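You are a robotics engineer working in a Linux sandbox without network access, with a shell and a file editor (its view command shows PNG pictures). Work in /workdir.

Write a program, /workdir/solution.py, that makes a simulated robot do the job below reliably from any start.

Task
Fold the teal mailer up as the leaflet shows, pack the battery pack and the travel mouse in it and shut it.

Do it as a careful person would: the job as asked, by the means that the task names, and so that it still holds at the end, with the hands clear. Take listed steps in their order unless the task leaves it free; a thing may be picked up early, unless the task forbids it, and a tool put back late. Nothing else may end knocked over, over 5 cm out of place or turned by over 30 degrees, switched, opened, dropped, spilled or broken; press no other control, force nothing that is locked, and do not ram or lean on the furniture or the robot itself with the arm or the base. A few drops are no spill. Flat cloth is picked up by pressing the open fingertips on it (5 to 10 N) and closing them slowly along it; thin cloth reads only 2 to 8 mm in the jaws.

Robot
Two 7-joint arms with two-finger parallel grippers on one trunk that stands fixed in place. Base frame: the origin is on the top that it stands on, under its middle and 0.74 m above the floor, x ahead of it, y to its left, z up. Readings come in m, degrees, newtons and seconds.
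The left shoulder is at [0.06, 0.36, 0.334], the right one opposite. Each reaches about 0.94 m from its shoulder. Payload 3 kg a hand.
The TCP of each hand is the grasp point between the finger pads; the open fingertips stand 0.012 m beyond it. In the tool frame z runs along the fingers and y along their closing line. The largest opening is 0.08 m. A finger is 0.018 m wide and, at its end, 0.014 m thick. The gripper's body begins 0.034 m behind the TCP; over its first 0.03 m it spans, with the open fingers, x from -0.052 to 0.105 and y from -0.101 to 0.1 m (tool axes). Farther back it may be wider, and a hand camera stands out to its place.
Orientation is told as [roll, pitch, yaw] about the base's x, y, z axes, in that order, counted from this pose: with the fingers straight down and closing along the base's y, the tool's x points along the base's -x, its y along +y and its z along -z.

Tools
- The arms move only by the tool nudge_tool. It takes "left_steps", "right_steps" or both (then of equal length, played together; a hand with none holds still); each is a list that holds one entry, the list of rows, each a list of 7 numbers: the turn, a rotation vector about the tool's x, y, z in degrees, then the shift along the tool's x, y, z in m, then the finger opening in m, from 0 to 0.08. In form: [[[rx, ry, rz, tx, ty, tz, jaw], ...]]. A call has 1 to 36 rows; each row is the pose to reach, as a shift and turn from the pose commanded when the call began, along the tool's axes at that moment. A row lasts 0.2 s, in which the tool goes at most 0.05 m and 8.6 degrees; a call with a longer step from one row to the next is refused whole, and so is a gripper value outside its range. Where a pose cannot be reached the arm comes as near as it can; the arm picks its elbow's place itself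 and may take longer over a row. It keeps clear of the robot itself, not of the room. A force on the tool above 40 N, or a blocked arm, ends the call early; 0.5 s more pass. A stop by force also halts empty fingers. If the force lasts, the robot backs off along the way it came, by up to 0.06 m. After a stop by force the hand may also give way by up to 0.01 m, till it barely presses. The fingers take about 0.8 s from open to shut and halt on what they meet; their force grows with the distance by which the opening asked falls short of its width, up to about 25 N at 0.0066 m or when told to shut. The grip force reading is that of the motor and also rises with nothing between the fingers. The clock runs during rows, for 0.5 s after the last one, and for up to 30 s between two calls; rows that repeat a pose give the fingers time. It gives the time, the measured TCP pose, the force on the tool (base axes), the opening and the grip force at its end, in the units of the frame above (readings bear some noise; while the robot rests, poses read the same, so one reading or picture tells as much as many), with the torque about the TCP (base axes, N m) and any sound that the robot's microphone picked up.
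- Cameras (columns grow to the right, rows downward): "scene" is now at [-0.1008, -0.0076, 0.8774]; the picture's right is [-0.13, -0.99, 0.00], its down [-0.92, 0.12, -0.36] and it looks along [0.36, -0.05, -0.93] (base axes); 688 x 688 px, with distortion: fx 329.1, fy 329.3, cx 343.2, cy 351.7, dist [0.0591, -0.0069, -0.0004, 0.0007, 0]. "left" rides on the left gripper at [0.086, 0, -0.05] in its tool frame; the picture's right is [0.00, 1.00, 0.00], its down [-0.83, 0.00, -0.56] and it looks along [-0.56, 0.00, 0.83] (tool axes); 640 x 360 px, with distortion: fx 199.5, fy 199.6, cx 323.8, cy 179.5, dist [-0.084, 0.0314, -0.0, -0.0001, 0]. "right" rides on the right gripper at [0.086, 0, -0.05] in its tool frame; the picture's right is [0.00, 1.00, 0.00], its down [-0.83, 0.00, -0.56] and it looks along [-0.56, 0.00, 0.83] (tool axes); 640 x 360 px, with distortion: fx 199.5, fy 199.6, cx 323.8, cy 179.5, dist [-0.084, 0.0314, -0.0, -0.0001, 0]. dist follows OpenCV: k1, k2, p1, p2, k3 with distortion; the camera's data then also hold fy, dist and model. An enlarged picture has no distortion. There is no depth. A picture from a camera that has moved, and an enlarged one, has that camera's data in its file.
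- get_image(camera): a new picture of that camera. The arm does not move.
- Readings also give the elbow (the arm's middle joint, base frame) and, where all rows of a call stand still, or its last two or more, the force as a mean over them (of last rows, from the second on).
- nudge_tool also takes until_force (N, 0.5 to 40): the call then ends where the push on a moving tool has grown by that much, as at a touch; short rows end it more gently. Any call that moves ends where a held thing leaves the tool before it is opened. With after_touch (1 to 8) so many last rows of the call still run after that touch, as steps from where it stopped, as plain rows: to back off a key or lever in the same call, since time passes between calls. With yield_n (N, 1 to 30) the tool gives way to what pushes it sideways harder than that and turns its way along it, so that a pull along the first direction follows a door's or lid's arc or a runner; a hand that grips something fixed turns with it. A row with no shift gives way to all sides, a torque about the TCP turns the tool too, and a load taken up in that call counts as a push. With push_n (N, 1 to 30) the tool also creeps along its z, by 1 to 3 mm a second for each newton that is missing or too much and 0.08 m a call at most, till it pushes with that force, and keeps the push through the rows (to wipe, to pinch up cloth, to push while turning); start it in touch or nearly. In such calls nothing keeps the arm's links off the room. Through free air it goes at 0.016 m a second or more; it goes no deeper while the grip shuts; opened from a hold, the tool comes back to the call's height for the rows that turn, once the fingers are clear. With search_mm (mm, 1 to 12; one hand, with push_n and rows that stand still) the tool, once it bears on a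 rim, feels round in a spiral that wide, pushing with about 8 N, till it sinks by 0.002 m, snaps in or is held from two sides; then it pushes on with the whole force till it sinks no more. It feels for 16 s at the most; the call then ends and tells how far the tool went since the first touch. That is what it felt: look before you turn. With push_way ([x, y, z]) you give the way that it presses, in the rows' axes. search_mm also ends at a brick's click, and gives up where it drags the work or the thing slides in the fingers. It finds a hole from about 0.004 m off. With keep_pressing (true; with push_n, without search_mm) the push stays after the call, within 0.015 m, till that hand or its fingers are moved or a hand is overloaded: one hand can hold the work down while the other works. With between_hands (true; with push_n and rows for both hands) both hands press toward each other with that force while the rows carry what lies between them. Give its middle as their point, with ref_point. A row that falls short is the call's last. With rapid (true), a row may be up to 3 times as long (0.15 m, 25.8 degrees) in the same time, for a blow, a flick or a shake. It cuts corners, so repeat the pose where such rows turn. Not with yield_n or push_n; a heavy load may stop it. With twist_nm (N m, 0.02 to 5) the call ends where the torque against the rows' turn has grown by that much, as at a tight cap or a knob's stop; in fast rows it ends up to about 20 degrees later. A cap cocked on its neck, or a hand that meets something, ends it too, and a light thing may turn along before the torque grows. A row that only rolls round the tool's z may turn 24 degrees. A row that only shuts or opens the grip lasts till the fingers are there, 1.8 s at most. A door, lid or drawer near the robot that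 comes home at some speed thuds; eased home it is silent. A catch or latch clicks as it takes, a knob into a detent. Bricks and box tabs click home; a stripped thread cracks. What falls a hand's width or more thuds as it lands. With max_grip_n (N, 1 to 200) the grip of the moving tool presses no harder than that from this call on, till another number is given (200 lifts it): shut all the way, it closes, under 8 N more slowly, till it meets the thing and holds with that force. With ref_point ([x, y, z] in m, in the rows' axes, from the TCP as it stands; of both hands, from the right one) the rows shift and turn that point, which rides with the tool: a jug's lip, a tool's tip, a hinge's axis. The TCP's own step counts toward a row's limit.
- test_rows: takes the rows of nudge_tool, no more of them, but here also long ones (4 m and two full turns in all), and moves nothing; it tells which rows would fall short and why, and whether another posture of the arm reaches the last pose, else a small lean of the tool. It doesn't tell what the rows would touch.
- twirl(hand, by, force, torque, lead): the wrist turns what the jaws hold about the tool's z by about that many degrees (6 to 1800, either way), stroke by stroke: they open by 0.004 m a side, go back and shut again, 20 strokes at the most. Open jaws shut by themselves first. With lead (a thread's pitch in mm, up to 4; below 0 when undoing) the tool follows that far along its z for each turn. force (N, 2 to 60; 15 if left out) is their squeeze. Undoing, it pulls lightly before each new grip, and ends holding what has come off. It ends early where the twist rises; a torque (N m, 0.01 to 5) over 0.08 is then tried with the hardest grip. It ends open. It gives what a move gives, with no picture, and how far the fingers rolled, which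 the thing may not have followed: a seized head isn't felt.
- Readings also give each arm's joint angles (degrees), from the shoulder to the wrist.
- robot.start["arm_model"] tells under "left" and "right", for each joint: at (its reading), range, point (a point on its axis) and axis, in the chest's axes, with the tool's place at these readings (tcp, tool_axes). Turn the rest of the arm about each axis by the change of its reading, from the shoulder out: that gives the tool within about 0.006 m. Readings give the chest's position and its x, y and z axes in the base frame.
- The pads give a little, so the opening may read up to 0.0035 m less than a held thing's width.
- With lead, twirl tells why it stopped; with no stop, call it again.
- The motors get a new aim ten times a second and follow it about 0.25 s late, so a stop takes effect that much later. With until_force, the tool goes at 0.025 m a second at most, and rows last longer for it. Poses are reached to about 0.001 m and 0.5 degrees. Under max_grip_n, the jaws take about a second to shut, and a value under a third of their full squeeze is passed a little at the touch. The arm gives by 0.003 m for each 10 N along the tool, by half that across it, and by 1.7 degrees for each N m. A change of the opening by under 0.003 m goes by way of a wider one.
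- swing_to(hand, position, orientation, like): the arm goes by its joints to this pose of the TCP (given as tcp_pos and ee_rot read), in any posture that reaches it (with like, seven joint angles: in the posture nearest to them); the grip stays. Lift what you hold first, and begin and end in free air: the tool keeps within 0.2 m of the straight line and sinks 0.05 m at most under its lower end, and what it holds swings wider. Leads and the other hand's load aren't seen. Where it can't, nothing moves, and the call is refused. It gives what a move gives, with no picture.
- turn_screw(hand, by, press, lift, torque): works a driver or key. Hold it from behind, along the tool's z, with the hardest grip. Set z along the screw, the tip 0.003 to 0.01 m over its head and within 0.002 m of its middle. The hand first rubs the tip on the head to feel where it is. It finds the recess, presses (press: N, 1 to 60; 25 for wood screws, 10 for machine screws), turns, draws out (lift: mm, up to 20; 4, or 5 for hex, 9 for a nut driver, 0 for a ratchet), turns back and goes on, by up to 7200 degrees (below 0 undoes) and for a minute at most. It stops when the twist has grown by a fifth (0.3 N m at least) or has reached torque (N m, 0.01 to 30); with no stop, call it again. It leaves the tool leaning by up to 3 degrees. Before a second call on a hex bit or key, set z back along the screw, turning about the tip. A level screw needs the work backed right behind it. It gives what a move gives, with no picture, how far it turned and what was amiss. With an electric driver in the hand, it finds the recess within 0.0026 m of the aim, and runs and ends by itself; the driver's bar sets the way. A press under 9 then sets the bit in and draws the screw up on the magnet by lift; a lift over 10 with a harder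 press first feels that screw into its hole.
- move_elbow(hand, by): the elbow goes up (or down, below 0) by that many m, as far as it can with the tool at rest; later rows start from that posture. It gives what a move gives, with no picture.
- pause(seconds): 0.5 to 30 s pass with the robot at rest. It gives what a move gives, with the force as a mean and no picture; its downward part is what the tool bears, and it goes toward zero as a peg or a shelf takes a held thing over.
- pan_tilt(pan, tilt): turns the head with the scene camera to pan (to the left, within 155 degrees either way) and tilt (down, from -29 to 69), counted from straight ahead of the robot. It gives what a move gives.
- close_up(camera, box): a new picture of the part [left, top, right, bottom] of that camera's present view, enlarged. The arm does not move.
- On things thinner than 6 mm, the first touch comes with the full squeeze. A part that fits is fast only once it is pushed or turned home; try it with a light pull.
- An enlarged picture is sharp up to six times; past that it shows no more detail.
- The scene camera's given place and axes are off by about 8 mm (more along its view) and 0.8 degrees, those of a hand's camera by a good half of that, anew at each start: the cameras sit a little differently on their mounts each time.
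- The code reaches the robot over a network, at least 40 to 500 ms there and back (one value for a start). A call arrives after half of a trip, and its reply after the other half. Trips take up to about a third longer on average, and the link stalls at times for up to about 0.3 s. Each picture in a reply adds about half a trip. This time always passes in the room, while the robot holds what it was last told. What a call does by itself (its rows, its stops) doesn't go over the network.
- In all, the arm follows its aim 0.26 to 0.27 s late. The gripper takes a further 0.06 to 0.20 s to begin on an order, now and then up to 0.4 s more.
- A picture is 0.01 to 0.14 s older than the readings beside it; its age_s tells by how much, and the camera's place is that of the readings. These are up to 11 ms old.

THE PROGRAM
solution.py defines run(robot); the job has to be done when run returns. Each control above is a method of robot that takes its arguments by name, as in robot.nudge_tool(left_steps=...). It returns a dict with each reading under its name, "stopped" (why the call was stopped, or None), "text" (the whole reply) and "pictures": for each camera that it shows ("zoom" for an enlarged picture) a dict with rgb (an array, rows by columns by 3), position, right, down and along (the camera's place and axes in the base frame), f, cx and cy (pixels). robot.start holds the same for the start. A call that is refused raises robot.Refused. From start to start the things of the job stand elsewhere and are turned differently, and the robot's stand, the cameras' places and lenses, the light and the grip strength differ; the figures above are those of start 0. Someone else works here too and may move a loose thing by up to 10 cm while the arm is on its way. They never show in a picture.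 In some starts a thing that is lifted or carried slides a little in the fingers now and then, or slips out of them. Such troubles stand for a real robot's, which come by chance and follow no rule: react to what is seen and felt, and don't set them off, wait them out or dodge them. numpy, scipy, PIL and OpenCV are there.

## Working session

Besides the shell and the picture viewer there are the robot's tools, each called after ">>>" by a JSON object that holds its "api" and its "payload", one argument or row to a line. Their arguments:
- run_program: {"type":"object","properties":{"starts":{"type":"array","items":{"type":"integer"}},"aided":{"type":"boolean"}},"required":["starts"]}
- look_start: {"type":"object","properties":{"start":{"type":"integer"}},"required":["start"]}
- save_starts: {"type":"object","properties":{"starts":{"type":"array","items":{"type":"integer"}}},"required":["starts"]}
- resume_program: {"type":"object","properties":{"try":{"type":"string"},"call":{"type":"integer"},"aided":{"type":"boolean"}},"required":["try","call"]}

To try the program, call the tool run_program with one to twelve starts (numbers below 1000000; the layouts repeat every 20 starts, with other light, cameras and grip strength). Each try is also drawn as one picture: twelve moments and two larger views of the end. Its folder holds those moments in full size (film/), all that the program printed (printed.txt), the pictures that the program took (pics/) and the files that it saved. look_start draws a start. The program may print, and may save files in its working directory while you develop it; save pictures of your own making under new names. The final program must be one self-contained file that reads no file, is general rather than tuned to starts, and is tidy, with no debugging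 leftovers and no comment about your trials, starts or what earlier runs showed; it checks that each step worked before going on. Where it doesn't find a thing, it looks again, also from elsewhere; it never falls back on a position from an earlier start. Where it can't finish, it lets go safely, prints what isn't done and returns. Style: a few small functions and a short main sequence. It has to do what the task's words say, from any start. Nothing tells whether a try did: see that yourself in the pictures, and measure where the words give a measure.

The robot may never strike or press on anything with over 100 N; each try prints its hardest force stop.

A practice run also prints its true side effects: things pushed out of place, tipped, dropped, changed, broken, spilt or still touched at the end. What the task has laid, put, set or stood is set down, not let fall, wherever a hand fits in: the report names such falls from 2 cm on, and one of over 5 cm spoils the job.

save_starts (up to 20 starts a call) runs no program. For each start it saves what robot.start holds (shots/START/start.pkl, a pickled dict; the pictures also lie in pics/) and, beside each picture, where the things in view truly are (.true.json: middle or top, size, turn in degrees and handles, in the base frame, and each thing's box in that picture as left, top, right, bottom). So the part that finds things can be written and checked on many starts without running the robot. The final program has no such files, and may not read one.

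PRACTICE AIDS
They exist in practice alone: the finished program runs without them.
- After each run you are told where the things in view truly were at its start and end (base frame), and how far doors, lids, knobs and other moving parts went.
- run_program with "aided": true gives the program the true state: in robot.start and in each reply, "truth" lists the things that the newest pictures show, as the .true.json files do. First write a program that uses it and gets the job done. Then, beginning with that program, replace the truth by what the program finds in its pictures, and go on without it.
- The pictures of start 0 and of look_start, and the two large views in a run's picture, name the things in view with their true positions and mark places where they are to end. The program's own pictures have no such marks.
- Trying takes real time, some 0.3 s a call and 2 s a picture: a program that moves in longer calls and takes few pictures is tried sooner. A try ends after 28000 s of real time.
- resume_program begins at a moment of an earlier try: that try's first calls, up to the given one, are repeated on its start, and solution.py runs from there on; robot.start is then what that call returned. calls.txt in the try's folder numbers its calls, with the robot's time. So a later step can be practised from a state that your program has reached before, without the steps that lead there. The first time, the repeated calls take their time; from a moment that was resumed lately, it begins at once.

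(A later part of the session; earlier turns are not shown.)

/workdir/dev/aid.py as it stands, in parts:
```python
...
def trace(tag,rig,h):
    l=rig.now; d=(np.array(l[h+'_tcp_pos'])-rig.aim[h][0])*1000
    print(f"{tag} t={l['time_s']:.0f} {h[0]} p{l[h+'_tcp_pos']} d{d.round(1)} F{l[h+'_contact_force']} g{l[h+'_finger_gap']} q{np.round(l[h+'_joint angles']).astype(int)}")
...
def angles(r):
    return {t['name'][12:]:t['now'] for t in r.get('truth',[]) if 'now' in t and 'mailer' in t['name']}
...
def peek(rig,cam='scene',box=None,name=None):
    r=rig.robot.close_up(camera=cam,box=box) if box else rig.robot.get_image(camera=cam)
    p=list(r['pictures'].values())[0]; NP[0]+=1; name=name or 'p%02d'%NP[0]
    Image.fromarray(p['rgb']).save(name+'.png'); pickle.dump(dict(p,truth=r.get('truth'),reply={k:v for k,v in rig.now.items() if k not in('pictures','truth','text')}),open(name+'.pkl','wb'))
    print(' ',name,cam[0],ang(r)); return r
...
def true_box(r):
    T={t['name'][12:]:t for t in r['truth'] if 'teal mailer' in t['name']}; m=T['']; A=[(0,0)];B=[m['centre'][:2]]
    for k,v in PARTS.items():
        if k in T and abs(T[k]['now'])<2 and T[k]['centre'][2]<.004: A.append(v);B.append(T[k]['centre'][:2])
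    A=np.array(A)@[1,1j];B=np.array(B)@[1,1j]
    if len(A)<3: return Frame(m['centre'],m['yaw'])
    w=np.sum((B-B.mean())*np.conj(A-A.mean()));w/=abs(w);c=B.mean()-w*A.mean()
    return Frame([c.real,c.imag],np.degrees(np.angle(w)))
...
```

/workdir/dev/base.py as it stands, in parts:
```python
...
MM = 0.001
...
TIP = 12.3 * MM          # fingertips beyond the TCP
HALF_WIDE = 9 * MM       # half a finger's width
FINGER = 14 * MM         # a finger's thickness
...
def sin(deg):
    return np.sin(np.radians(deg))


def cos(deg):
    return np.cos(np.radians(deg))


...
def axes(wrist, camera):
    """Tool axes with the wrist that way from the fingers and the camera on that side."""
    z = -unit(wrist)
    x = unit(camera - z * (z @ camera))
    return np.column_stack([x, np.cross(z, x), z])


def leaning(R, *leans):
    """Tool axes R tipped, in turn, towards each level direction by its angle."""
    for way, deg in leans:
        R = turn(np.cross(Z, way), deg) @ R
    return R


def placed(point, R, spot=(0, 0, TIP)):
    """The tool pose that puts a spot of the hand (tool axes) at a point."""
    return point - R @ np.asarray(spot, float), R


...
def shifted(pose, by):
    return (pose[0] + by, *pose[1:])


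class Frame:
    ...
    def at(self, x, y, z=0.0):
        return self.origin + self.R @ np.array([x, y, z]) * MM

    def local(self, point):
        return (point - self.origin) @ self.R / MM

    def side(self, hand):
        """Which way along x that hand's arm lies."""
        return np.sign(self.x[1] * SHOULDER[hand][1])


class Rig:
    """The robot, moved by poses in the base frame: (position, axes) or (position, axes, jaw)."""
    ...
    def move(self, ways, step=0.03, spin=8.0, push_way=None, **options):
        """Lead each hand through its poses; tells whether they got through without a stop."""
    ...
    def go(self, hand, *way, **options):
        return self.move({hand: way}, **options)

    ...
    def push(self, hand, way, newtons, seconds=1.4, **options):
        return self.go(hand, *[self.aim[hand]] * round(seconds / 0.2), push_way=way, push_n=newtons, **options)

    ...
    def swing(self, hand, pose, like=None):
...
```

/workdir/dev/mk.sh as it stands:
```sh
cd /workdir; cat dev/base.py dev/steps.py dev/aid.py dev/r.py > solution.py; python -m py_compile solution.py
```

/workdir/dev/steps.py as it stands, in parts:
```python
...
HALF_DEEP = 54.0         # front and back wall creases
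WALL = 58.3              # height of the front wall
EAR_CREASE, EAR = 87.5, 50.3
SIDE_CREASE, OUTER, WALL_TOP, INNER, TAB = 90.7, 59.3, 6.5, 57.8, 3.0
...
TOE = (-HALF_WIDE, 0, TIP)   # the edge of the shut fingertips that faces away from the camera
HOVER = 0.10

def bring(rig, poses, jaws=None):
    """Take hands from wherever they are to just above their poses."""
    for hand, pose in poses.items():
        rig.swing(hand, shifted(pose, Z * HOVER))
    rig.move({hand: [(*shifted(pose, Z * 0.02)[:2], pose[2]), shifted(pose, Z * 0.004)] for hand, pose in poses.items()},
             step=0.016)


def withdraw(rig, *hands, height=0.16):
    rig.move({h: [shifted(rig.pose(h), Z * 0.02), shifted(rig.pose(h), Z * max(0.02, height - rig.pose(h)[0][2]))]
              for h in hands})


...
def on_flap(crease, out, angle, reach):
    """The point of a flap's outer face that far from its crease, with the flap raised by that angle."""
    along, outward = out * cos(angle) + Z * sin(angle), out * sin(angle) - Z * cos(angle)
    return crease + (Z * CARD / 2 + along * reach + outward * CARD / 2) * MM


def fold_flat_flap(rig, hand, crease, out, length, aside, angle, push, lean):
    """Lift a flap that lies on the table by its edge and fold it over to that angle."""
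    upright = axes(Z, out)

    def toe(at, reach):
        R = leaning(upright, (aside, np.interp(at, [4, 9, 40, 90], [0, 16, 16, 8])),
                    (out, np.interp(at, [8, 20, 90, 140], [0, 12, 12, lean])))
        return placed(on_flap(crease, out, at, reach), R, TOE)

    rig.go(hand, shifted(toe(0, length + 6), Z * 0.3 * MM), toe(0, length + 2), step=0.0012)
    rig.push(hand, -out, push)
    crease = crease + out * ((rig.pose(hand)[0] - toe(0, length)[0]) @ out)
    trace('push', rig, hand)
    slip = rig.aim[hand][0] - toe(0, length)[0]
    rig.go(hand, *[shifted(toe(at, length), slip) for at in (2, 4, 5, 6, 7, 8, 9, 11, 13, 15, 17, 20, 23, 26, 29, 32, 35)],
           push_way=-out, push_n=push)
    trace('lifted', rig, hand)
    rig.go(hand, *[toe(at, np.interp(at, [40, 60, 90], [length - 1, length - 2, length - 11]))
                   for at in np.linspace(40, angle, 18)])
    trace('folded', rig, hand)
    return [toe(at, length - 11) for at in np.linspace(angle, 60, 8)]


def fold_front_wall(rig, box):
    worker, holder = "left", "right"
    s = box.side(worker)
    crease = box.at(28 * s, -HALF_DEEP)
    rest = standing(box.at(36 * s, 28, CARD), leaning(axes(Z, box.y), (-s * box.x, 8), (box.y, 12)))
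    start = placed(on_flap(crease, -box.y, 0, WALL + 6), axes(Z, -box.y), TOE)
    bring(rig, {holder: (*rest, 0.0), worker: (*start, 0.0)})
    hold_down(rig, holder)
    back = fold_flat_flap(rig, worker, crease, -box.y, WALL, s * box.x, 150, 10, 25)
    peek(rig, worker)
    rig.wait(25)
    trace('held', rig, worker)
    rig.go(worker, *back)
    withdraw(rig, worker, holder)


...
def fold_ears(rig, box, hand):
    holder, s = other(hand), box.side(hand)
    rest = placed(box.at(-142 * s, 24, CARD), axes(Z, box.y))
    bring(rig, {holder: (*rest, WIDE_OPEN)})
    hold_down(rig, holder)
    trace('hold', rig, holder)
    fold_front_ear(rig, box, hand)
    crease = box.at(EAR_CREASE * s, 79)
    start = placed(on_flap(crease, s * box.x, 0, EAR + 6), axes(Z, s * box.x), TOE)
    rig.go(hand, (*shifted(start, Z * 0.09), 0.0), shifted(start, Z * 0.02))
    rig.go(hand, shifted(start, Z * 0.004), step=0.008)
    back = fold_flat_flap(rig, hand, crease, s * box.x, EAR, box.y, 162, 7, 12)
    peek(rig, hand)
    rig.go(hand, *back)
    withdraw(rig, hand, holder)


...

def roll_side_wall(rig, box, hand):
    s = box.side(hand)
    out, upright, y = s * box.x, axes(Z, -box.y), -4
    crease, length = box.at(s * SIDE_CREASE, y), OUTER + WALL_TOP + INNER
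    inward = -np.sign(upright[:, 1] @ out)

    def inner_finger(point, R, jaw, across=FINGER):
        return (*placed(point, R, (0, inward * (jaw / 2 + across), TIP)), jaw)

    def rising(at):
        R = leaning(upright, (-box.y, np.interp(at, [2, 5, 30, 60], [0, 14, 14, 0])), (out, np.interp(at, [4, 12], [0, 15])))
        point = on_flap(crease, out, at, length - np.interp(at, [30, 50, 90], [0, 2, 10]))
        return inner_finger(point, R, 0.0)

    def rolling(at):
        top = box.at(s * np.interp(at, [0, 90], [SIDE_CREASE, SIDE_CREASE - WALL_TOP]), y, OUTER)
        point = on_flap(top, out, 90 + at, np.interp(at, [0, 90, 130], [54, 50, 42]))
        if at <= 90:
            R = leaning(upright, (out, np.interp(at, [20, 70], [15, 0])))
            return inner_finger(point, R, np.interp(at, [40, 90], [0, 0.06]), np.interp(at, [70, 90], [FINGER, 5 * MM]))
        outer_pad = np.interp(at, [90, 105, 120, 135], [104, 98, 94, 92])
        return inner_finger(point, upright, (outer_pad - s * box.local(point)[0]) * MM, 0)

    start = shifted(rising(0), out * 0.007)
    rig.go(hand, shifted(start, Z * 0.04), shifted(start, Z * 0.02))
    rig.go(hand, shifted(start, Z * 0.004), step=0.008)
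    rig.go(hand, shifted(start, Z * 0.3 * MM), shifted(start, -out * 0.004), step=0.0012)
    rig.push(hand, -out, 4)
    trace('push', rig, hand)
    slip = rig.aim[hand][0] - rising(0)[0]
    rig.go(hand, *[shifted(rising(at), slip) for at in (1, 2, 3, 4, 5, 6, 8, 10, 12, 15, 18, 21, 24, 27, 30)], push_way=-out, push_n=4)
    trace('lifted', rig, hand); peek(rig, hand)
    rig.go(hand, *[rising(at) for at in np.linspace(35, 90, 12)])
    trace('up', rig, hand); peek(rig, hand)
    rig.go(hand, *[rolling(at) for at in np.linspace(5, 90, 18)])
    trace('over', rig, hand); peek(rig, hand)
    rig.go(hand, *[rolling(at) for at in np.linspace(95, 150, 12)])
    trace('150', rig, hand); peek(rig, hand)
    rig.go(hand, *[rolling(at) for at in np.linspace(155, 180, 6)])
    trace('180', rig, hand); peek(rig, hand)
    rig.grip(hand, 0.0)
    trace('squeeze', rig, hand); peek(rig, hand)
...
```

>>> {"api": "resume_program", "payload": {
  "try": "029_start0",
  "call": 66,
  "aided": true
}}

```text
start 0: the program ran to its end; ended at 245 s after 19 calls; force stops 0; side effects: mailer flap is still touched; picture: runs/031_start0/film.png
truly, at the start (base frame, m): teal mailer middle [0.306, -0.037, 0.002], turned 110.0 degrees; battery pack middle [0.272, 0.32, 0.008], turned -108.0 degrees; teal mailer inside top [0.302, -0.038, 0.003], turned 110.0 degrees; travel mouse middle [0.305, -0.38, 0.013], turned 96.0 degrees; teal mailer right front ear middle [0.346, 0.095, 0.002], turned to -0.0 degrees (shut 90.0, open 0.0); teal mailer front wall middle [0.384, -0.009, 0.002], turned to 0.0 degrees (shut 90.0, open 0.0); teal mailer left inner wall middle [0.369, -0.212, 0.002], turned to 0.0 degrees (shut 90.0, open 0.0); teal mailer right wall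 top middle [0.254, 0.107, 0.002], turned to 0.0 degrees (shut 90.0, open 0.0); teal mailer right inner wall middle [0.243, 0.138, 0.002], turned to 0.0 degrees (shut 90.0, open 0.0); teal mailer right outer wall middle [0.265, 0.076, 0.002], turned to -0.0 degrees (shut 90.0, open 0.0); teal mailer left wall top middle [0.358, -0.181, 0.002], turned to 0.0 degrees (shut 90.0, open 0.0); teal mailer left front ear middle [0.421, -0.114, 0.002], turned to -0.0 degrees (shut 90.0, open 0.0); teal mailer left outer wall middle [0.347, -0.15, 0.002], turned to -0.0 degrees (shut 90.0, open 0.0)
truly, at the end (base frame, m): teal mailer middle [0.322, 0.003, 0.002], turned -90.0 degrees; battery pack middle [0.272, 0.32, 0.008], turned -108.0 degrees; teal mailer inside top [0.326, 0.003, 0.003], turned -90.0 degrees; travel mouse middle [0.305, -0.38, 0.013], turned 96.0 degrees; teal mailer tuck flap middle [0.374, 0.004, 0.19], turned to -5.5 degrees (shut 90.0, open 0.0); teal mailer left wall top middle [0.321, 0.157, 0.002], turned to -0.9 degrees (shut 90.0, open 0.0); teal mailer left inner wall middle [0.321, 0.189, 0.002], turned to 0.8 degrees (shut 90.0, open 0.0); teal mailer left outer wall middle [0.321, 0.124, 0.002], turned to 0.5 degrees (shut 90.0, open 0.0); teal mailer left back ear middle [0.357, 0.092, 0.033], turned to 88.2 degrees (shut 90.0, open 0.0); teal mailer left front ear middle [0.283, 0.092, 0.035], turned to 86.1 degrees (shut 90.0, open 0.0); teal mailer lid middle [0.381, 0.004, 0.112], turned to 16.4 degrees (shut 90.0, open 0.0); teal mailer left lid wing middle [0.38, 0.105, 0.112], turned to 0.3 degrees (shut 90.0, open 0.0); teal mailer right lid wing middle [0.381, -0.098, 0.112], turned to 0.4 degrees (shut 90.0, open 0.0); teal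 mailer back wall middle [0.381, 0.004, 0.031], turned to 79.9 degrees (shut 90.0, open 0.0); teal mailer front wall middle [0.26, 0.003, 0.03], turned to 74.4 degrees (shut 90.0, open 0.0); teal mailer right back ear middle [0.358, -0.085, 0.033], turned to 87.5 degrees (shut 90.0, open 0.0)
truly, parts that move: teal mailer right front ear turns from 90 (shut) to 0 (open) degrees: -0 at the start, -0 to 86.6 on the way, 86.6 at the end; teal mailer front wall turns from 90 (shut) to 0 (open) degrees: 0 at the start, 0 to 74.4 on the way, 74.4 at the end; teal mailer left inner wall turns from 90 (shut) to 0 (open) degrees: 0 at the start, 0 to 1 on the way, 0.8 at the end; teal mailer right wall top turns from 90 (shut) to 0 (open) degrees: 0 at the start, -0.2 to 0 on the way, -0.2 at the end; teal mailer right inner wall turns from 90 (shut) to 0 (open) degrees: 0 at the start, 0 to 0.2 on the way, 0.2 at the end; teal mailer right outer wall turns from 90 (shut) to 0 (open) degrees: -0 at the start, -0 to 0.1 on the way, 0.1 at the end; teal mailer left wall top turns from 90 (shut) to 0 (open) degrees: 0 at the start, -0.9 to 0 on the way, -0.9 at the end; teal mailer left front ear turns from 90 (shut) to 0 (open) degrees: -0 at the start, -0 to 86.1 on the way, 86.1 at the end
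  p01 s LBE=88 LFE=86 RBE=88 RFE=87  @[0.33, 0.001, 0.002] -89.0 tilt0
down t=220 r p[0.5804, -0.0219, 0.0137] d[-0.3 -0.6  0.3] F[-0.1, 0.3, -0.3] g0.0603 q[ 28  43   4 104   0  38 -59]
push t=224 r p[0.5699, -0.0235, 0.0138] d[0. 0. 0.] F[3.1, -2.2, 0.0] g0.0607 q[ 29  42   4 107   0  36 -59]
lifted t=227 r p[0.5739, -0.0228, 0.0544] d[0. 0. 0.] F[2.5, -0.8, -0.4] g0.0609 q[ 22  49  10  85   7  73 -65]
[-5.6043 -1.5004 -1.4673]
  p02 s BW=5 FW=74 LBE=88 LFE=86 lid=5 RBE=88  @[0.328, 0.001, 0.002] -90.0 tilt0
raised t=234 r p[0.3476, -0.0236, 0.2063] d[-0.6  0.  -0.4] F[1.1, -0.4, 0.7] g0.0602 q[ 29  -7  21 147   3  39 -43]
  p03 s BW=77 FW=74 LBE=88 LFE=86 lid=20 RBE=88 TF=4  @[0.328, 0.001, 0.002] -90.0 tilt0
gripped t=239 r p[0.374, -0.0169, 0.209] d[-0.1 -0.3  0.2] F[1.3, -0.7, -0.2] g0.0027 q[  40   -7    7  151   71   25 -107]
  p04 s BW=83 FW=74 LBE=88 LFE=86 lid=15 RBE=88 TF=-7  @[0.328, 0.001, 0.003] -90.0 tilt1
pressed t=242 r p[0.3745, -0.0178, 0.2086] d[0. 0. 0.] F[1.8, -3.7, 6.7] g0.0027 q[  39   -7    7  151   72   25 -108]
  p05 s BW=80 FW=74 LBE=88 LFE=86 lid=16 RBE=88 TF=-6  @[0.322, 0.003, 0.002] -90.0 tilt0
  p06 r BW=80 FW=74 LBE=88 LFE=86 lid=16 RBE=88 TF=-6  @[0.322, 0.003, 0.002] -90.0 tilt0
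```

```bash
cd /workdir; tail -5 runs/031_start0/calls.txt
python - <<'E'
s=open('dev/steps.py').read()
s=s.replace("axes(Z, -box.y), -4\n","axes(Z, -box.y), -12\n")
s=s.replace("""    rig.go(hand, shifted(start, Z * 0.04), shifted(start, Z * 0.02))
    rig.go(hand, shifted(start, Z * 0.004), step=0.008)
    rig.go(hand, shifted(start, Z * 0.3 * MM), shifted(start, -out * 0.004), step=0.0012)
    rig.push(hand, -out, 4)
""","""    bring(rig, {hand: start})
    rig.go(hand, shifted(start, Z * 0.3 * MM), shifted(start, -out * 0.003), step=0.0012)
    rig.push(hand, -out, 5, 2.0)
""").replace("push_way=-out, push_n=4)","push_way=-out, push_n=5)")
s=s.replace("trace('lifted', rig, hand); peek(rig, hand)\n    rig.go(hand, *[rising","trace('lifted', rig, hand); r=peek(rig, hand)\n    if angles(r).get(hand+' outer wall',20)<8: return\n    rig.go(hand, *[rising")
open('dev/steps.py','w').write(s)
E
cat > dev/r.py <<'E'
def run(robot):
    rig=Rig(robot); box=true_box(peek(rig))
    roll_side_wall(rig,box,'left')
    withdraw(rig,'left',height=.12); peek(rig,'left'); peek(rig)
E
sh dev/mk.sh
```

```text
81 239.5 s get_image
82 242.2 s nudge_tool
83 243.5 s nudge_tool
84 243.8 s get_image
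85 244.7 s get_image
```

>>> {"api": "resume_program", "payload": {
  "try": "031_start0",
  "call": 83,
  "aided": true
}}

```text
start 0: the program ran to its end; ended at 262 s after 10 calls; force stops 0; side effects: mailer flap is still touched; picture: runs/032_start0/film.png
truly, at the start (base frame, m): teal mailer middle [0.306, -0.037, 0.002], turned 110.0 degrees; battery pack middle [0.272, 0.32, 0.008], turned -108.0 degrees; teal mailer inside top [0.302, -0.038, 0.003], turned 110.0 degrees; travel mouse middle [0.305, -0.38, 0.013], turned 96.0 degrees; teal mailer right front ear middle [0.346, 0.095, 0.002], turned to -0.0 degrees (shut 90.0, open 0.0); teal mailer front wall middle [0.384, -0.009, 0.002], turned to 0.0 degrees (shut 90.0, open 0.0); teal mailer left inner wall middle [0.369, -0.212, 0.002], turned to 0.0 degrees (shut 90.0, open 0.0); teal mailer right wall top middle [0.254, 0.107, 0.002], turned to 0.0 degrees (shut 90.0, open 0.0); teal mailer right inner wall middle [0.243, 0.138, 0.002], turned to 0.0 degrees (shut 90.0, open 0.0); teal mailer right outer wall middle [0.265, 0.076, 0.002], turned to -0.0 degrees (shut 90.0, open 0.0); teal mailer left wall top middle [0.358, -0.181, 0.002], turned to 0.0 degrees (shut 90.0, open 0.0); teal mailer left front ear middle [0.421, -0.114, 0.002], turned to -0.0 degrees (shut 90.0, open 0.0); teal mailer left outer wall middle [0.347, -0.15, 0.002], turned to -0.0 degrees (shut 90.0, open 0.0)
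truly, at the end (base frame, m): teal mailer middle [0.32, 0.003, 0.002], turned -90.0 degrees; battery pack middle [0.272, 0.32, 0.008], turned -108.0 degrees; teal mailer inside top [0.324, 0.003, 0.003], turned -90.0 degrees; travel mouse middle [0.305, -0.38, 0.013], turned 96.0 degrees; teal mailer tuck flap middle [0.375, 0.003, 0.189], turned to -5.3 degrees (shut 90.0, open 0.0); teal mailer lid middle [0.381, 0.003, 0.111], turned to 18.1 degrees (shut 90.0, open 0.0); teal mailer left inner wall middle [0.318, 0.188, 0.002], turned to 0.1 degrees (shut 90.0, open 0.0); teal mailer right lid wing middle [0.381, -0.098, 0.112], turned to 0.4 degrees (shut 90.0, open 0.0); teal mailer left wall top middle [0.319, 0.156, 0.002], turned to 0.1 degrees (shut 90.0, open 0.0); teal mailer left lid wing middle [0.38, 0.104, 0.112], turned to 0.3 degrees (shut 90.0, open 0.0); teal mailer left outer wall middle [0.319, 0.123, 0.002], turned to 0.0 degrees (shut 90.0, open 0.0); teal mailer left front ear middle [0.28, 0.091, 0.035], turned to 86.1 degrees (shut 90.0, open 0.0); teal mailer left back ear middle [0.356, 0.091, 0.034], turned to 88.2 degrees (shut 90.0, open 0.0); teal mailer back wall middle [0.38, 0.003, 0.031], turned to 78.1 degrees (shut 90.0, open 0.0); teal mailer right back ear middle [0.357, -0.086, 0.034], turned to 87.5 degrees (shut 90.0, open 0.0); teal mailer right front ear middle [0.282, -0.087, 0.035], turned to 86.6 degrees (shut 90.0, open 0.0)
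truly, parts that move: teal mailer right front ear turns from 90 (shut) to 0 (open) degrees: -0 at the start, -0 to 86.6 on the way, 86.6 at the end; teal mailer front wall turns from 90 (shut) to 0 (open) degrees: 0 at the start, 0 to 74.4 on the way, 74.4 at the end; teal mailer left inner wall turns from 90 (shut) to 0 (open) degrees: 0 at the start, 0 to 1 on the way, 0.1 at the end; teal mailer right wall top turns from 90 (shut) to 0 (open) degrees: 0 at the start, -0.2 to 0 on the way, -0.2 at the end; teal mailer right inner wall turns from 90 (shut) to 0 (open) degrees: 0 at the start, 0 to 0.2 on the way, 0.2 at the end; teal mailer right outer wall turns from 90 (shut) to 0 (open) degrees: -0 at the start, -0 to 0.1 on the way, 0.1 at the end; teal mailer left wall top turns from 90 (shut) to 0 (open) degrees: 0 at the start, -0.9 to 0.1 on the way, 0.1 at the end; teal mailer left front ear turns from 90 (shut) to 0 (open) degrees: -0 at the start, -0 to 86.1 on the way, 86.1 at the end
  p01 s BW=79 FW=74 LBE=88 LFE=86 lid=17 RBE=88 TF=-5  @[0.32, 0.003, 0.002] -90.0 tilt0
push t=255 l p[0.3067, 0.2326, 0.0124] d[0. 0. 0.] F[-1.8, 4.5, 0.7] g0.0 q[-89 -26 140 161  95  16 -42]
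lifted t=258 l p[0.3041, 0.2168, 0.0698] d[0. 0. 0.] F[-0.3, -0.4, -0.2] g0.0 q[-60 -12 106 166 134  15 -82]
  p02 l BW=78 LBE=88 LFE=86 lid=18 RBE=88 RFE=87 TF=-5  @[0.32, 0.003, 0.002] -90.0 tilt0
  p03 l BW=78 LBE=88 LFE=86 lid=18 RBE=88 RFE=87 TF=-5  @[0.32, 0.003, 0.002] -90.0 tilt0
  p04 s BW=78 LBE=88 LFE=86 lid=18 RBE=88 RFE=87 TF=-5  @[0.32, 0.003, 0.002] -90.0 tilt0
```

```bash
cd /workdir; python - <<'E'
s=open('dev/steps.py').read()
s=s.replace("R = leaning(upright, (-box.y, np.interp(at, [2, 5, 30, 60], [0, 14, 14, 0])), (out, np.interp(at, [4, 12], [0, 15])))",
 "R = leaning(upright, (box.y, np.interp(at, [2, 6, 25, 55], [0, 16, 16, 0])), (out, np.interp(at, [3, 12, 60, 90], [0, 22, 22, 15])))")
s=s.replace("for at in (1, 2, 3, 4, 5, 6, 8, 10, 12, 15, 18, 21, 24, 27, 30)]","for at in (1, 2, 3, 4, 5, 6, 7, 8, 9, 10, 11, 12, 14, 16, 18, 20)]")
s=s.replace("rising(at) for at in np.linspace(35, 90, 12)","rising(at) for at in np.linspace(23, 90, 16)")
s=s.replace("length - np.interp(at, [30, 50, 90], [0, 2, 10])","length - np.interp(at, [20, 50, 90], [0, 4, 10])")
open('dev/steps.py','w').write(s)
E
cat > dev/r.py <<'E'
def run(robot):
    rig=Rig(robot); p,R=rig.aim['right']; rig.jaw['right']=0.0
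    rig.go('right',(p+Z*.003,R),(p+Z*.003+X*.05,R),(p+Z*.003+X*.036,R),step=.008); trace('shift',rig,'right')
    rig.push('right',-Z,7,keep_pressing=True); trace('press',rig,'right')
    box=true_box(peek(rig))
    roll_side_wall(rig,box,'left')
    withdraw(rig,'left',height=.12); peek(rig,'left'); peek(rig)
E
sh dev/mk.sh
```

```text
(no output)
```

>>> {"api": "resume_program", "payload": {
  "try": "031_start0",
  "call": 83,
  "aided": true
}}

```text
start 0: the program ran to its end; ended at 268 s after 12 calls; force stops 0; side effects: mailer flap is still touched; picture: runs/033_start0/film.png
truly, at the start (base frame, m): teal mailer middle [0.306, -0.037, 0.002], turned 110.0 degrees; battery pack middle [0.272, 0.32, 0.008], turned -108.0 degrees; teal mailer inside top [0.302, -0.038, 0.003], turned 110.0 degrees; travel mouse middle [0.305, -0.38, 0.013], turned 96.0 degrees; teal mailer right front ear middle [0.346, 0.095, 0.002], turned to -0.0 degrees (shut 90.0, open 0.0); teal mailer front wall middle [0.384, -0.009, 0.002], turned to 0.0 degrees (shut 90.0, open 0.0); teal mailer left inner wall middle [0.369, -0.212, 0.002], turned to 0.0 degrees (shut 90.0, open 0.0); teal mailer right wall top middle [0.254, 0.107, 0.002], turned to 0.0 degrees (shut 90.0, open 0.0); teal mailer right inner wall middle [0.243, 0.138, 0.002], turned to 0.0 degrees (shut 90.0, open 0.0); teal mailer right outer wall middle [0.265, 0.076, 0.002], turned to -0.0 degrees (shut 90.0, open 0.0); teal mailer left wall top middle [0.358, -0.181, 0.002], turned to 0.0 degrees (shut 90.0, open 0.0); teal mailer left front ear middle [0.421, -0.114, 0.002], turned to -0.0 degrees (shut 90.0, open 0.0); teal mailer left outer wall middle [0.347, -0.15, 0.002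], turned to -0.0 degrees (shut 90.0, open 0.0)
truly, at the end (base frame, m): teal mailer middle [0.321, 0.002, 0.002], turned -89.0 degrees; battery pack middle [0.272, 0.32, 0.008], turned -108.0 degrees; teal mailer inside top [0.325, 0.002, 0.003], turned -89.0 degrees; travel mouse middle [0.305, -0.38, 0.013], turned 96.0 degrees; teal mailer tuck flap middle [0.41, 0.003, 0.185], turned to 5.3 degrees (shut 90.0, open 0.0); teal mailer lid middle [0.406, 0.003, 0.107], turned to 20.7 degrees (shut 90.0, open 0.0); teal mailer left inner wall middle [0.319, 0.187, 0.003], turned to 1.0 degrees (shut 90.0, open 0.0); teal mailer right lid wing middle [0.407, -0.098, 0.107], turned to 0.4 degrees (shut 90.0, open 0.0); teal mailer left wall top middle [0.319, 0.155, 0.002], turned to 0.9 degrees (shut 90.0, open 0.0); teal mailer left lid wing middle [0.404, 0.104, 0.107], turned to 0.3 degrees (shut 90.0, open 0.0); teal mailer left outer wall middle [0.32, 0.122, 0.002], turned to 0.1 degrees (shut 90.0, open 0.0); teal mailer left front ear middle [0.281, 0.09, 0.035], turned to 86.1 degrees (shut 90.0, open 0.0); teal mailer left back ear middle [0.365, 0.09, 0.037], turned to 88.1 degrees (shut 90.0, open 0.0); teal mailer back wall middle [0.388, 0.002, 0.028], turned to 64.1 degrees (shut 90.0, open 0.0); teal mailer right back ear middle [0.367, -0.086, 0.037], turned to 87.5 degrees (shut 90.0, open 0.0); teal mailer right front ear middle [0.284, -0.088, 0.035], turned to 86.6 degrees (shut 90.0, open 0.0)
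truly, parts that move: teal mailer right front ear turns from 90 (shut) to 0 (open) degrees: -0 at the start, -0 to 86.6 on the way, 86.6 at the end; teal mailer front wall turns from 90 (shut) to 0 (open) degrees: 0 at the start, 0 to 74.4 on the way, 74.4 at the end; teal mailer left inner wall turns from 90 (shut) to 0 (open) degrees: 0 at the start, 0 to 1 on the way, 1 at the end; teal mailer right wall top turns from 90 (shut) to 0 (open) degrees: 0 at the start, 0 to 0 on the way, 0 at the end; teal mailer right inner wall turns from 90 (shut) to 0 (open) degrees: 0 at the start, 0 to 0 on the way, 0 at the end; teal mailer right outer wall turns from 90 (shut) to 0 (open) degrees: -0 at the start, -0 to -0 on the way, -0 at the end; teal mailer left wall top turns from 90 (shut) to 0 (open) degrees: 0 at the start, -0.7 to 0.9 on the way, 0.9 at the end; teal mailer left front ear turns from 90 (shut) to 0 (open) degrees: -0 at the start, -0 to 86.1 on the way, 86.1 at the end
shift t=246 r p[0.4093, -0.0179, 0.2073] d[-0.7 -1.4 -3.2] F[0.6, 0.1, 0.6] g0.003 q[  37   -2    6  146   68   28 -108]
press t=249 r p[0.4103, -0.0175, 0.2038] d[0. 0. 0.] F[2.7, 0.2, 6.0] g0.003 q[  37   -2    6  146   69   27 -109]
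  p01 s BW=66 FW=74 LBE=88 LFE=86 lid=18 RBE=88 TF=5  @[0.323, 0.001, 0.002] -89.0 tilt0
push t=260 l p[0.3082, 0.2314, 0.0121] d[0. 0. 0.] F[-0.2, 3.1, 5.1] g0.0 q[-92 -25 142 161  95  15 -42]
lifted t=264 l p[0.3115, 0.214, 0.0513] d[0. 0. 0.] F[-0.2, 0.4, -0.1] g0.0 q[-101  -12  128  162   70   38  -41]
  p02 l BW=64 FW=74 LBE=88 LFE=86 lid=20 RBE=88 TF=5  @[0.322, 0.001, 0.002] -89.0 tilt0
  p03 l BW=64 LBE=88 LFE=86 lid=21 RBE=88 RFE=87 TF=5  @[0.321, 0.002, 0.002] -89.0 tilt0
  p04 s BW=64 LBE=88 LFE=86 lid=21 RBE=88 RFE=87 TF=5  @[0.321, 0.002, 0.002] -89.0 tilt0
```

```bash
cd /workdir
python - <<'E'
s=open('dev/steps.py').read()
a=s.index("def roll_side_wall"); b=s.index("    start = shifted(rising(0)")
new='''def roll_side_wall(rig, box, hand):
    s = box.side(hand)
    out, y = s * box.x, -22
    length = OUTER + WALL_TOP + INNER
    inward = -np.sign(axes(Z, -box.y)[:, 1] @ out)

    def inner_finger(point, away, lean=0.0, jaw=0.0, across=FINGER):
        R = leaning(axes(Z, -box.y), (box.y, away), (out, lean))
        return (*placed(point, R, (-HALF_WIDE, inward * (jaw / 2 + across), TIP)), jaw)

    def rising(at):
        crease = box.at(s * SIDE_CREASE, np.interp(at, [25, 70], [30, y + 9]))
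        point = on_flap(crease, out, at, length - np.interp(at, [20, 50, 90], [0, 5, 13]))
        return inner_finger(point, np.interp(at, [2, 6, 50, 90], [8, 22, 22, 14]), np.interp(at, [4, 12, 30, 60], [0, 18, 18, 0]))

    def rolling(at):
        top = box.at(s * np.interp(at, [0, 90], [SIDE_CREASE, SIDE_CREASE - WALL_TOP]), y + 9, OUTER)
        point = on_flap(top, out, 90 + at, np.interp(at, [0, 90, 130], [51, 50, 42]))
        away = np.interp(at, [0, 90], [14, 4])
        if at <= 90:
            return inner_finger(point, away, 0, np.interp(at, [40, 90], [0, 0.06]), np.interp(at, [70, 90], [FINGER, 5 * MM]))
        outer_pad = np.interp(at, [90, 105, 120, 135], [104, 98, 94, 92])
        return inner_finger(point, away, 0, (outer_pad - s * box.local(point)[0]) * MM, 0)

'''
s=s[:a]+new+s[b:]
open('dev/steps.py','w').write(s)
E
cat > dev/r.py <<'E'
def run(robot):
    rig=Rig(robot)
    box=true_box(peek(rig))
    roll_side_wall(rig,box,'left')
    withdraw(rig,'left',height=.12); peek(rig,'left'); peek(rig)
E
sh dev/mk.sh
```

```text
(no output)
```

>>> {"api": "resume_program", "payload": {
  "try": "031_start0",
  "call": 83,
  "aided": true
}}

```text
start 0: the program ran to its end; ended at 263 s after 10 calls; force stops 1, the hardest at 40 N; side effects: mailer flap is still touched; picture: runs/034_start0/film.png
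truly, at the start (base frame, m): teal mailer middle [0.306, -0.037, 0.002], turned 110.0 degrees; battery pack middle [0.272, 0.32, 0.008], turned -108.0 degrees; teal mailer inside top [0.302, -0.038, 0.003], turned 110.0 degrees; travel mouse middle [0.305, -0.38, 0.013], turned 96.0 degrees; teal mailer right front ear middle [0.346, 0.095, 0.002], turned to -0.0 degrees (shut 90.0, open 0.0); teal mailer front wall middle [0.384, -0.009, 0.002], turned to 0.0 degrees (shut 90.0, open 0.0); teal mailer left inner wall middle [0.369, -0.212, 0.002], turned to 0.0 degrees (shut 90.0, open 0.0); teal mailer right wall top middle [0.254, 0.107, 0.002], turned to 0.0 degrees (shut 90.0, open 0.0); teal mailer right inner wall middle [0.243, 0.138, 0.002], turned to 0.0 degrees (shut 90.0, open 0.0); teal mailer right outer wall middle [0.265, 0.076, 0.002], turned to -0.0 degrees (shut 90.0, open 0.0); teal mailer left wall top middle [0.358, -0.181, 0.002], turned to 0.0 degrees (shut 90.0, open 0.0); teal mailer left front ear middle [0.421, -0.114, 0.002], turned to -0.0 degrees (shut 90.0, open 0.0); teal mailer left outer wall middle [0.347, -0.15, 0.002], turned to -0.0 degrees (shut 90.0, open 0.0)
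truly, at the end (base frame, m): teal mailer middle [0.292, 0.001, 0.003], turned -89.0 degrees; battery pack middle [0.272, 0.32, 0.008], turned -108.0 degrees; teal mailer inside top [0.296, 0.001, 0.004], turned -89.0 degrees; travel mouse middle [0.305, -0.38, 0.013], turned 96.0 degrees; teal mailer tuck flap middle [0.374, 0.003, 0.189], turned to 4.8 degrees (shut 90.0, open 0.0); teal mailer lid middle [0.37, 0.003, 0.111], turned to 14.8 degrees (shut 90.0, open 0.0); teal mailer left lid wing middle [0.369, 0.104, 0.111], turned to 0.4 degrees (shut 90.0, open 0.0); teal mailer right lid wing middle [0.371, -0.098, 0.113], turned to 0.4 degrees (shut 90.0, open 0.0); teal mailer left inner wall middle [0.289, 0.187, 0.003], turned to 0.2 degrees (shut 90.0, open 0.0); teal mailer left wall top middle [0.29, 0.154, 0.003], turned to -0.0 degrees (shut 90.0, open 0.0); teal mailer left back ear middle [0.332, 0.09, 0.037], turned to 88.1 degrees (shut 90.0, open 0.0); teal mailer left outer wall middle [0.29, 0.122, 0.002], turned to 0.7 degrees (shut 90.0, open 0.0); teal mailer back wall middle [0.356, 0.002, 0.031], turned to 69.8 degrees (shut 90.0, open 0.0); teal mailer left front ear middle [0.252, 0.09, 0.035], turned to 86.1 degrees (shut 90.0, open 0.0); teal mailer right back ear middle [0.334, -0.086, 0.038], turned to 87.5 degrees (shut 90.0, open 0.0); teal mailer right front ear middle [0.254, -0.088, 0.036], turned to 86.6 degrees (shut 90.0, open 0.0)
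truly, parts that move: teal mailer right front ear turns from 90 (shut) to 0 (open) degrees: -0 at the start, -0 to 86.6 on the way, 86.6 at the end; teal mailer front wall turns from 90 (shut) to 0 (open) degrees: 0 at the start, 0 to 74.4 on the way, 74.4 at the end; teal mailer left inner wall turns from 90 (shut) to 0 (open) degrees: 0 at the start, 0 to 0.7 on the way, 0.2 at the end; teal mailer right wall top turns from 90 (shut) to 0 (open) degrees: 0 at the start, 0 to 0 on the way, 0 at the end; teal mailer right inner wall turns from 90 (shut) to 0 (open) degrees: 0 at the start, 0 to 0 on the way, 0 at the end; teal mailer right outer wall turns from 90 (shut) to 0 (open) degrees: -0 at the start, -0 to -0 on the way, -0 at the end; teal mailer left wall top turns from 90 (shut) to 0 (open) degrees: 0 at the start, -0.7 to 0 on the way, -0 at the end; teal mailer left front ear turns from 90 (shut) to 0 (open) degrees: -0 at the start, -0 to 86.1 on the way, 86.1 at the end
  p01 s BW=79 FW=74 LBE=88 LFE=86 lid=17 RBE=88 TF=-5  @[0.32, 0.003, 0.002] -90.0 tilt0
STOP 251.9 stopped in row 6 (left hand): the force on the tool passed its limit at 40 N (the readings are from after the stop); the commanded pose is now the mea
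push t=255 l p[0.3408, 0.2289, 0.0135] d[0. 0. 0.] F[-1.0, 2.7, 0.3] g0.0 q[ 19  16   7 164  13   8  13]
lifted t=259 l p[0.3451, 0.2229, 0.052] d[0. 0. 0.] F[-0.3, -0.4, -0.1] g0.0 q[  0  11  18 157  36  35 -19]
  p02 l BW=70 LBE=88 LFE=86 lid=15 RBE=88 RFE=87 TF=5  @[0.292, 0.001, 0.003] -89.0 tilt1
  p03 l BW=70 LBE=88 LFE=86 lid=15 RBE=88 RFE=87 TF=5  @[0.292, 0.001, 0.003] -89.0 tilt1
  p04 s BW=70 LBE=88 LFE=86 lid=15 RBE=88 RFE=87 TF=5  @[0.292, 0.001, 0.003] -89.0 tilt1
```

```bash
cd /workdir; python - <<'E'
s=open('dev/steps.py').read()
a=s.index("def bring"); b=s.index("def withdraw")
new='''def landing(pose):
    """The way straight down to just above a pose, slowing as it gets near."""
    return [shifted(pose, Z * height * MM) for height in (70, 48, 33, 23, 16, 11, 7, 4)]


def bring(rig, poses):
    """Take hands from wherever they are to just above their poses."""
    for hand, pose in poses.items():
        rig.swing(hand, shifted(pose, Z * HOVER))
    rig.move({hand: landing(pose) for hand, pose in poses.items()})


'''
s=s[:a]+new+s[b:]
s=s.replace("""    rig.go(hand, (*shifted(start, Z * 0.09), 0.0), shifted(start, Z * 0.02))
    rig.go(hand, shifted(start, Z * 0.004), step=0.008)
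""","""    rig.go(hand, shifted(start, Z * 0.09), *landing(start))
""")
s=s.replace("    bring(rig, {hand: start})\n","    bring(rig, {hand: start})\n    trace('landed', rig, hand)\n")
open('dev/steps.py','w').write(s)
E
sh dev/mk.sh
```

```text
(no output)
```

>>> {"api": "resume_program", "payload": {
  "try": "031_start0",
  "call": 83,
  "aided": true
}}

```text
start 0: the program ran to its end; ended at 263 s after 10 calls; force stops 0; side effects: mailer flap is still touched; picture: runs/035_start0/film.png
truly, at the start (base frame, m): teal mailer middle [0.306, -0.037, 0.002], turned 110.0 degrees; battery pack middle [0.272, 0.32, 0.008], turned -108.0 degrees; teal mailer inside top [0.302, -0.038, 0.003], turned 110.0 degrees; travel mouse middle [0.305, -0.38, 0.013], turned 96.0 degrees; teal mailer right front ear middle [0.346, 0.095, 0.002], turned to -0.0 degrees (shut 90.0, open 0.0); teal mailer front wall middle [0.384, -0.009, 0.002], turned to 0.0 degrees (shut 90.0, open 0.0); teal mailer left inner wall middle [0.369, -0.212, 0.002], turned to 0.0 degrees (shut 90.0, open 0.0); teal mailer right wall top middle [0.254, 0.107, 0.002], turned to 0.0 degrees (shut 90.0, open 0.0); teal mailer right inner wall middle [0.243, 0.138, 0.002], turned to 0.0 degrees (shut 90.0, open 0.0); teal mailer right outer wall middle [0.265, 0.076, 0.002], turned to -0.0 degrees (shut 90.0, open 0.0); teal mailer left wall top middle [0.358, -0.181, 0.002], turned to 0.0 degrees (shut 90.0, open 0.0); teal mailer left front ear middle [0.421, -0.114, 0.002], turned to -0.0 degrees (shut 90.0, open 0.0); teal mailer left outer wall middle [0.347, -0.15, 0.002], turned to -0.0 degrees (shut 90.0, open 0.0)
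truly, at the end (base frame, m): teal mailer middle [0.319, 0.003, 0.002], turned -90.0 degrees; battery pack middle [0.272, 0.32, 0.008], turned -108.0 degrees; teal mailer inside top [0.323, 0.003, 0.003], turned -90.0 degrees; travel mouse middle [0.305, -0.38, 0.013], turned 96.0 degrees; teal mailer tuck flap middle [0.375, 0.003, 0.189], turned to -4.7 degrees (shut 90.0, open 0.0); teal mailer lid middle [0.38, 0.003, 0.111], turned to 18.0 degrees (shut 90.0, open 0.0); teal mailer right lid wing middle [0.381, -0.098, 0.112], turned to 0.4 degrees (shut 90.0, open 0.0); teal mailer left inner wall middle [0.318, 0.188, 0.002], turned to -0.0 degrees (shut 90.0, open 0.0); teal mailer left lid wing middle [0.38, 0.104, 0.112], turned to -1.3 degrees (shut 90.0, open 0.0); teal mailer left wall top middle [0.318, 0.156, 0.002], turned to -0.0 degrees (shut 90.0, open 0.0); teal mailer left outer wall middle [0.318, 0.123, 0.002], turned to 0.1 degrees (shut 90.0, open 0.0); teal mailer left back ear middle [0.355, 0.091, 0.034], turned to 88.2 degrees (shut 90.0, open 0.0); teal mailer left front ear middle [0.28, 0.092, 0.035], turned to 86.1 degrees (shut 90.0, open 0.0); teal mailer back wall middle [0.379, 0.003, 0.031], turned to 77.6 degrees (shut 90.0, open 0.0); teal mailer right back ear middle [0.356, -0.086, 0.034], turned to 87.5 degrees (shut 90.0, open 0.0); teal mailer right front ear middle [0.281, -0.086, 0.035], turned to 86.6 degrees (shut 90.0, open 0.0)
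truly, parts that move: teal mailer right front ear turns from 90 (shut) to 0 (open) degrees: -0 at the start, -0 to 86.6 on the way, 86.6 at the end; teal mailer front wall turns from 90 (shut) to 0 (open) degrees: 0 at the start, 0 to 74.4 on the way, 74.4 at the end; teal mailer left inner wall turns from 90 (shut) to 0 (open) degrees: 0 at the start, 0 to 0.7 on the way, -0 at the end; teal mailer right wall top turns from 90 (shut) to 0 (open) degrees: 0 at the start, 0 to 0 on the way, 0 at the end; teal mailer right inner wall turns from 90 (shut) to 0 (open) degrees: 0 at the start, 0 to 0 on the way, 0 at the end; teal mailer right outer wall turns from 90 (shut) to 0 (open) degrees: -0 at the start, -0 to -0 on the way, -0 at the end; teal mailer left wall top turns from 90 (shut) to 0 (open) degrees: 0 at the start, -0.7 to 0 on the way, -0 at the end; teal mailer left front ear turns from 90 (shut) to 0 (open) degrees: -0 at the start, -0 to 86.1 on the way, 86.1 at the end
  p01 s BW=79 FW=74 LBE=88 LFE=86 lid=17 RBE=88 TF=-5  @[0.32, 0.003, 0.002] -90.0 tilt0
landed t=250 l p[0.3417, 0.2397, 0.0176] d[-0.1  0.9  0.2] F[-0.5, 0.4, 0.4] g0.0 q[ 16  15   7 165  10   8  14]
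push t=255 l p[0.3413, 0.2324, 0.0135] d[0. 0. 0.] F[-0.9, 4.7, 0.2] g0.0 q[ 17  16   7 164  10   8  15]
lifted t=259 l p[0.3449, 0.2291, 0.0519] d[0. 0. 0.] F[-0.5, -0.4, -0.1] g0.0 q[ -2  11  20 158  35  34 -19]
  p02 l BW=78 LBE=88 LFE=86 lid=18 RBE=88 RFE=87 TF=-5  @[0.319, 0.003, 0.002] -90.0 tilt0
  p03 l BW=78 LBE=88 LFE=86 lid=18 RBE=88 RFE=87 TF=-5  @[0.319, 0.003, 0.002] -90.0 tilt0
  p04 s BW=78 LBE=88 LFE=86 lid=18 RBE=88 RFE=87 TF=-5  @[0.319, 0.003, 0.002] -90.0 tilt0
```

```bash
cd /workdir
python - <<'E'
s=open('dev/steps.py').read()
a=s.index("def fold_flat_flap"); b=s.index("def fold_front_wall")
new='''def toe_on(point, R, way):
    """The pose that puts the edge of the shut fingertips that leads along a way at a point."""
    lead = np.tanh(5 * R.T @ way)
    return (*placed(point, R, (lead[0] * HALF_WIDE, lead[1] * FINGER, TIP)), 0.0)


def flap_path(crease, out, length, aside, lean=12):
    """Where the fingertips go, by the angle of the flap that they fold up from the table."""
    def pose(at, gap=0.0):
        R = leaning(axes(Z, out), (aside, np.interp(at, [4, 9, 40, 90], [0, 16, 16, 8])),
                    (out, np.interp(at, [8, 20, 90, 140], [0, 12, 12, lean])))
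        reach = length + gap - np.interp(at, [35, 40, 60, 90], [0, 1, 2, 11])
        return (*placed(on_flap(crease, out, at, reach), R, TOE), 0.0)
    return pose


def lift_edge(rig, hand, path, out, push, angles):
    """Push on a flat flap's edge and raise it by friction; tells how far off the edge was found."""
    rig.go(hand, shifted(path(0, 6), Z * 0.3 * MM), path(0, 2), step=0.0012)
    rig.push(hand, -out, push)
    trace('push', rig, hand)
    slip = rig.aim[hand][0] - path(0)[0]
    rig.go(hand, *[shifted(path(at), slip) for at in angles], push_way=-out, push_n=push)
    trace('lifted', rig, hand)
    return out * (slip @ out)


def fold_flat_flap(rig, hand, path, out, angle, push):
    """Fold a flap that lies on the table over to that angle; gives the way back."""
    slip = lift_edge(rig, hand, path, out, push, (2, 4, 5, 6, 7, 8, 9, 11, 13, 15, 17, 20, 23, 26, 29, 32, 35))
    way = [shifted(path(at), slip) for at in np.linspace(40, angle, 18)]
    rig.go(hand, *way)
    trace('folded', rig, hand)
    return way[-3:2:-2]


'''
s=s[:a]+new+s[b:]
s=s.replace("""    crease = box.at(28 * s, -HALF_DEEP)
""","""    path = flap_path(box.at(28 * s, -HALF_DEEP), -box.y, WALL, s * box.x, 25)
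""").replace("""    start = placed(on_flap(crease, -box.y, 0, WALL + 6), axes(Z, -box.y), TOE)
    bring(rig, {holder: (*rest, 0.0), worker: (*start, 0.0)})
""","""    bring(rig, {holder: (*rest, 0.0), worker: path(0, 6)})
""").replace("fold_flat_flap(rig, worker, crease, -box.y, WALL, s * box.x, 150, 10, 25)","fold_flat_flap(rig, worker, path, -box.y, 150, 10)")
s=s.replace("""    crease = box.at(EAR_CREASE * s, 79)
    start = placed(on_flap(crease, s * box.x, 0, EAR + 6), axes(Z, s * box.x), TOE)
    rig.go(hand, shifted(start, Z * 0.09), *landing(start))
    back = fold_flat_flap(rig, hand, crease, s * box.x, EAR, box.y, 162, 7, 12)
""","""    path = flap_path(box.at(EAR_CREASE * s, 79), s * box.x, EAR, box.y)
    rig.go(hand, shifted(path(0, 6), Z * 0.09), *landing(path(0, 6)))
    back = fold_flat_flap(rig, hand, path, s * box.x, 162, 7)
""")
a=s.index("def roll_side_wall"); b=s.index("    trace('up', rig, hand)")
new='''def roll_side_wall(rig, box, hand):
    s = box.side(hand)
    out, y = s * box.x, -18
    length = OUTER + WALL_TOP + INNER
    inward = -np.sign(axes(Z, -box.y)[:, 1] @ out)

    def rising(at, gap=0.0):
        swung = np.interp(at, [32, 62], [0, 90])
        R = leaning(axes(Z, out * cos(swung) - box.y * sin(swung)),
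                    (box.y, np.interp(at, [2, 4.5, 50, 90], [0, 16, 16, 12])), (out, np.interp(at, [4, 10, 30, 60], [0, 14, 14, 0])))
        crease = box.at(s * SIDE_CREASE, np.interp(at, [30, 65], [0, y]))
        return toe_on(on_flap(crease, out, at, length + gap - np.interp(at, [18, 50, 90], [0, 6, 13])), R, -out)

    def inner_finger(point, away, jaw, across):
        R = leaning(axes(Z, -box.y), (box.y, away))
        return (*placed(point, R, (0, inward * (jaw / 2 + across), TIP)), jaw)

    def rolling(at):
        top = box.at(s * np.interp(at, [0, 90], [SIDE_CREASE, SIDE_CREASE - WALL_TOP]), y, OUTER)
        point = on_flap(top, out, 90 + at, np.interp(at, [0, 90, 130], [51, 50, 42]))
        away = np.interp(at, [0, 90], [12, 3])
        if at <= 90:
            return inner_finger(point, away, np.interp(at, [40, 90], [0, 0.06]), np.interp(at, [70, 90], [FINGER, 5 * MM]))
        outer_pad = np.interp(at, [90, 105, 120, 135], [104, 98, 94, 92])
        return inner_finger(point, away, (outer_pad - s * box.local(point)[0]) * MM, 0)

    bring(rig, {hand: rising(0, 6)})
    slip = lift_edge(rig, hand, rising, out, 6, (1, 2, 2.5, 3, 3.5, 4, 4.5, 5.5, 6.5, 7.5, 8.5, 10, 12, 14, 16, 18))
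    print(slip); r=peek(rig, hand)
    if angles(r).get(hand+' outer wall',20)<5: return
    rig.go(hand, *[rising(at) for at in np.linspace(21, 90, 24)])
'''
s=s[:a]+new+s[b:]
open('dev/steps.py','w').write(s)
E
sh dev/mk.sh
```

```text
(no output)
```

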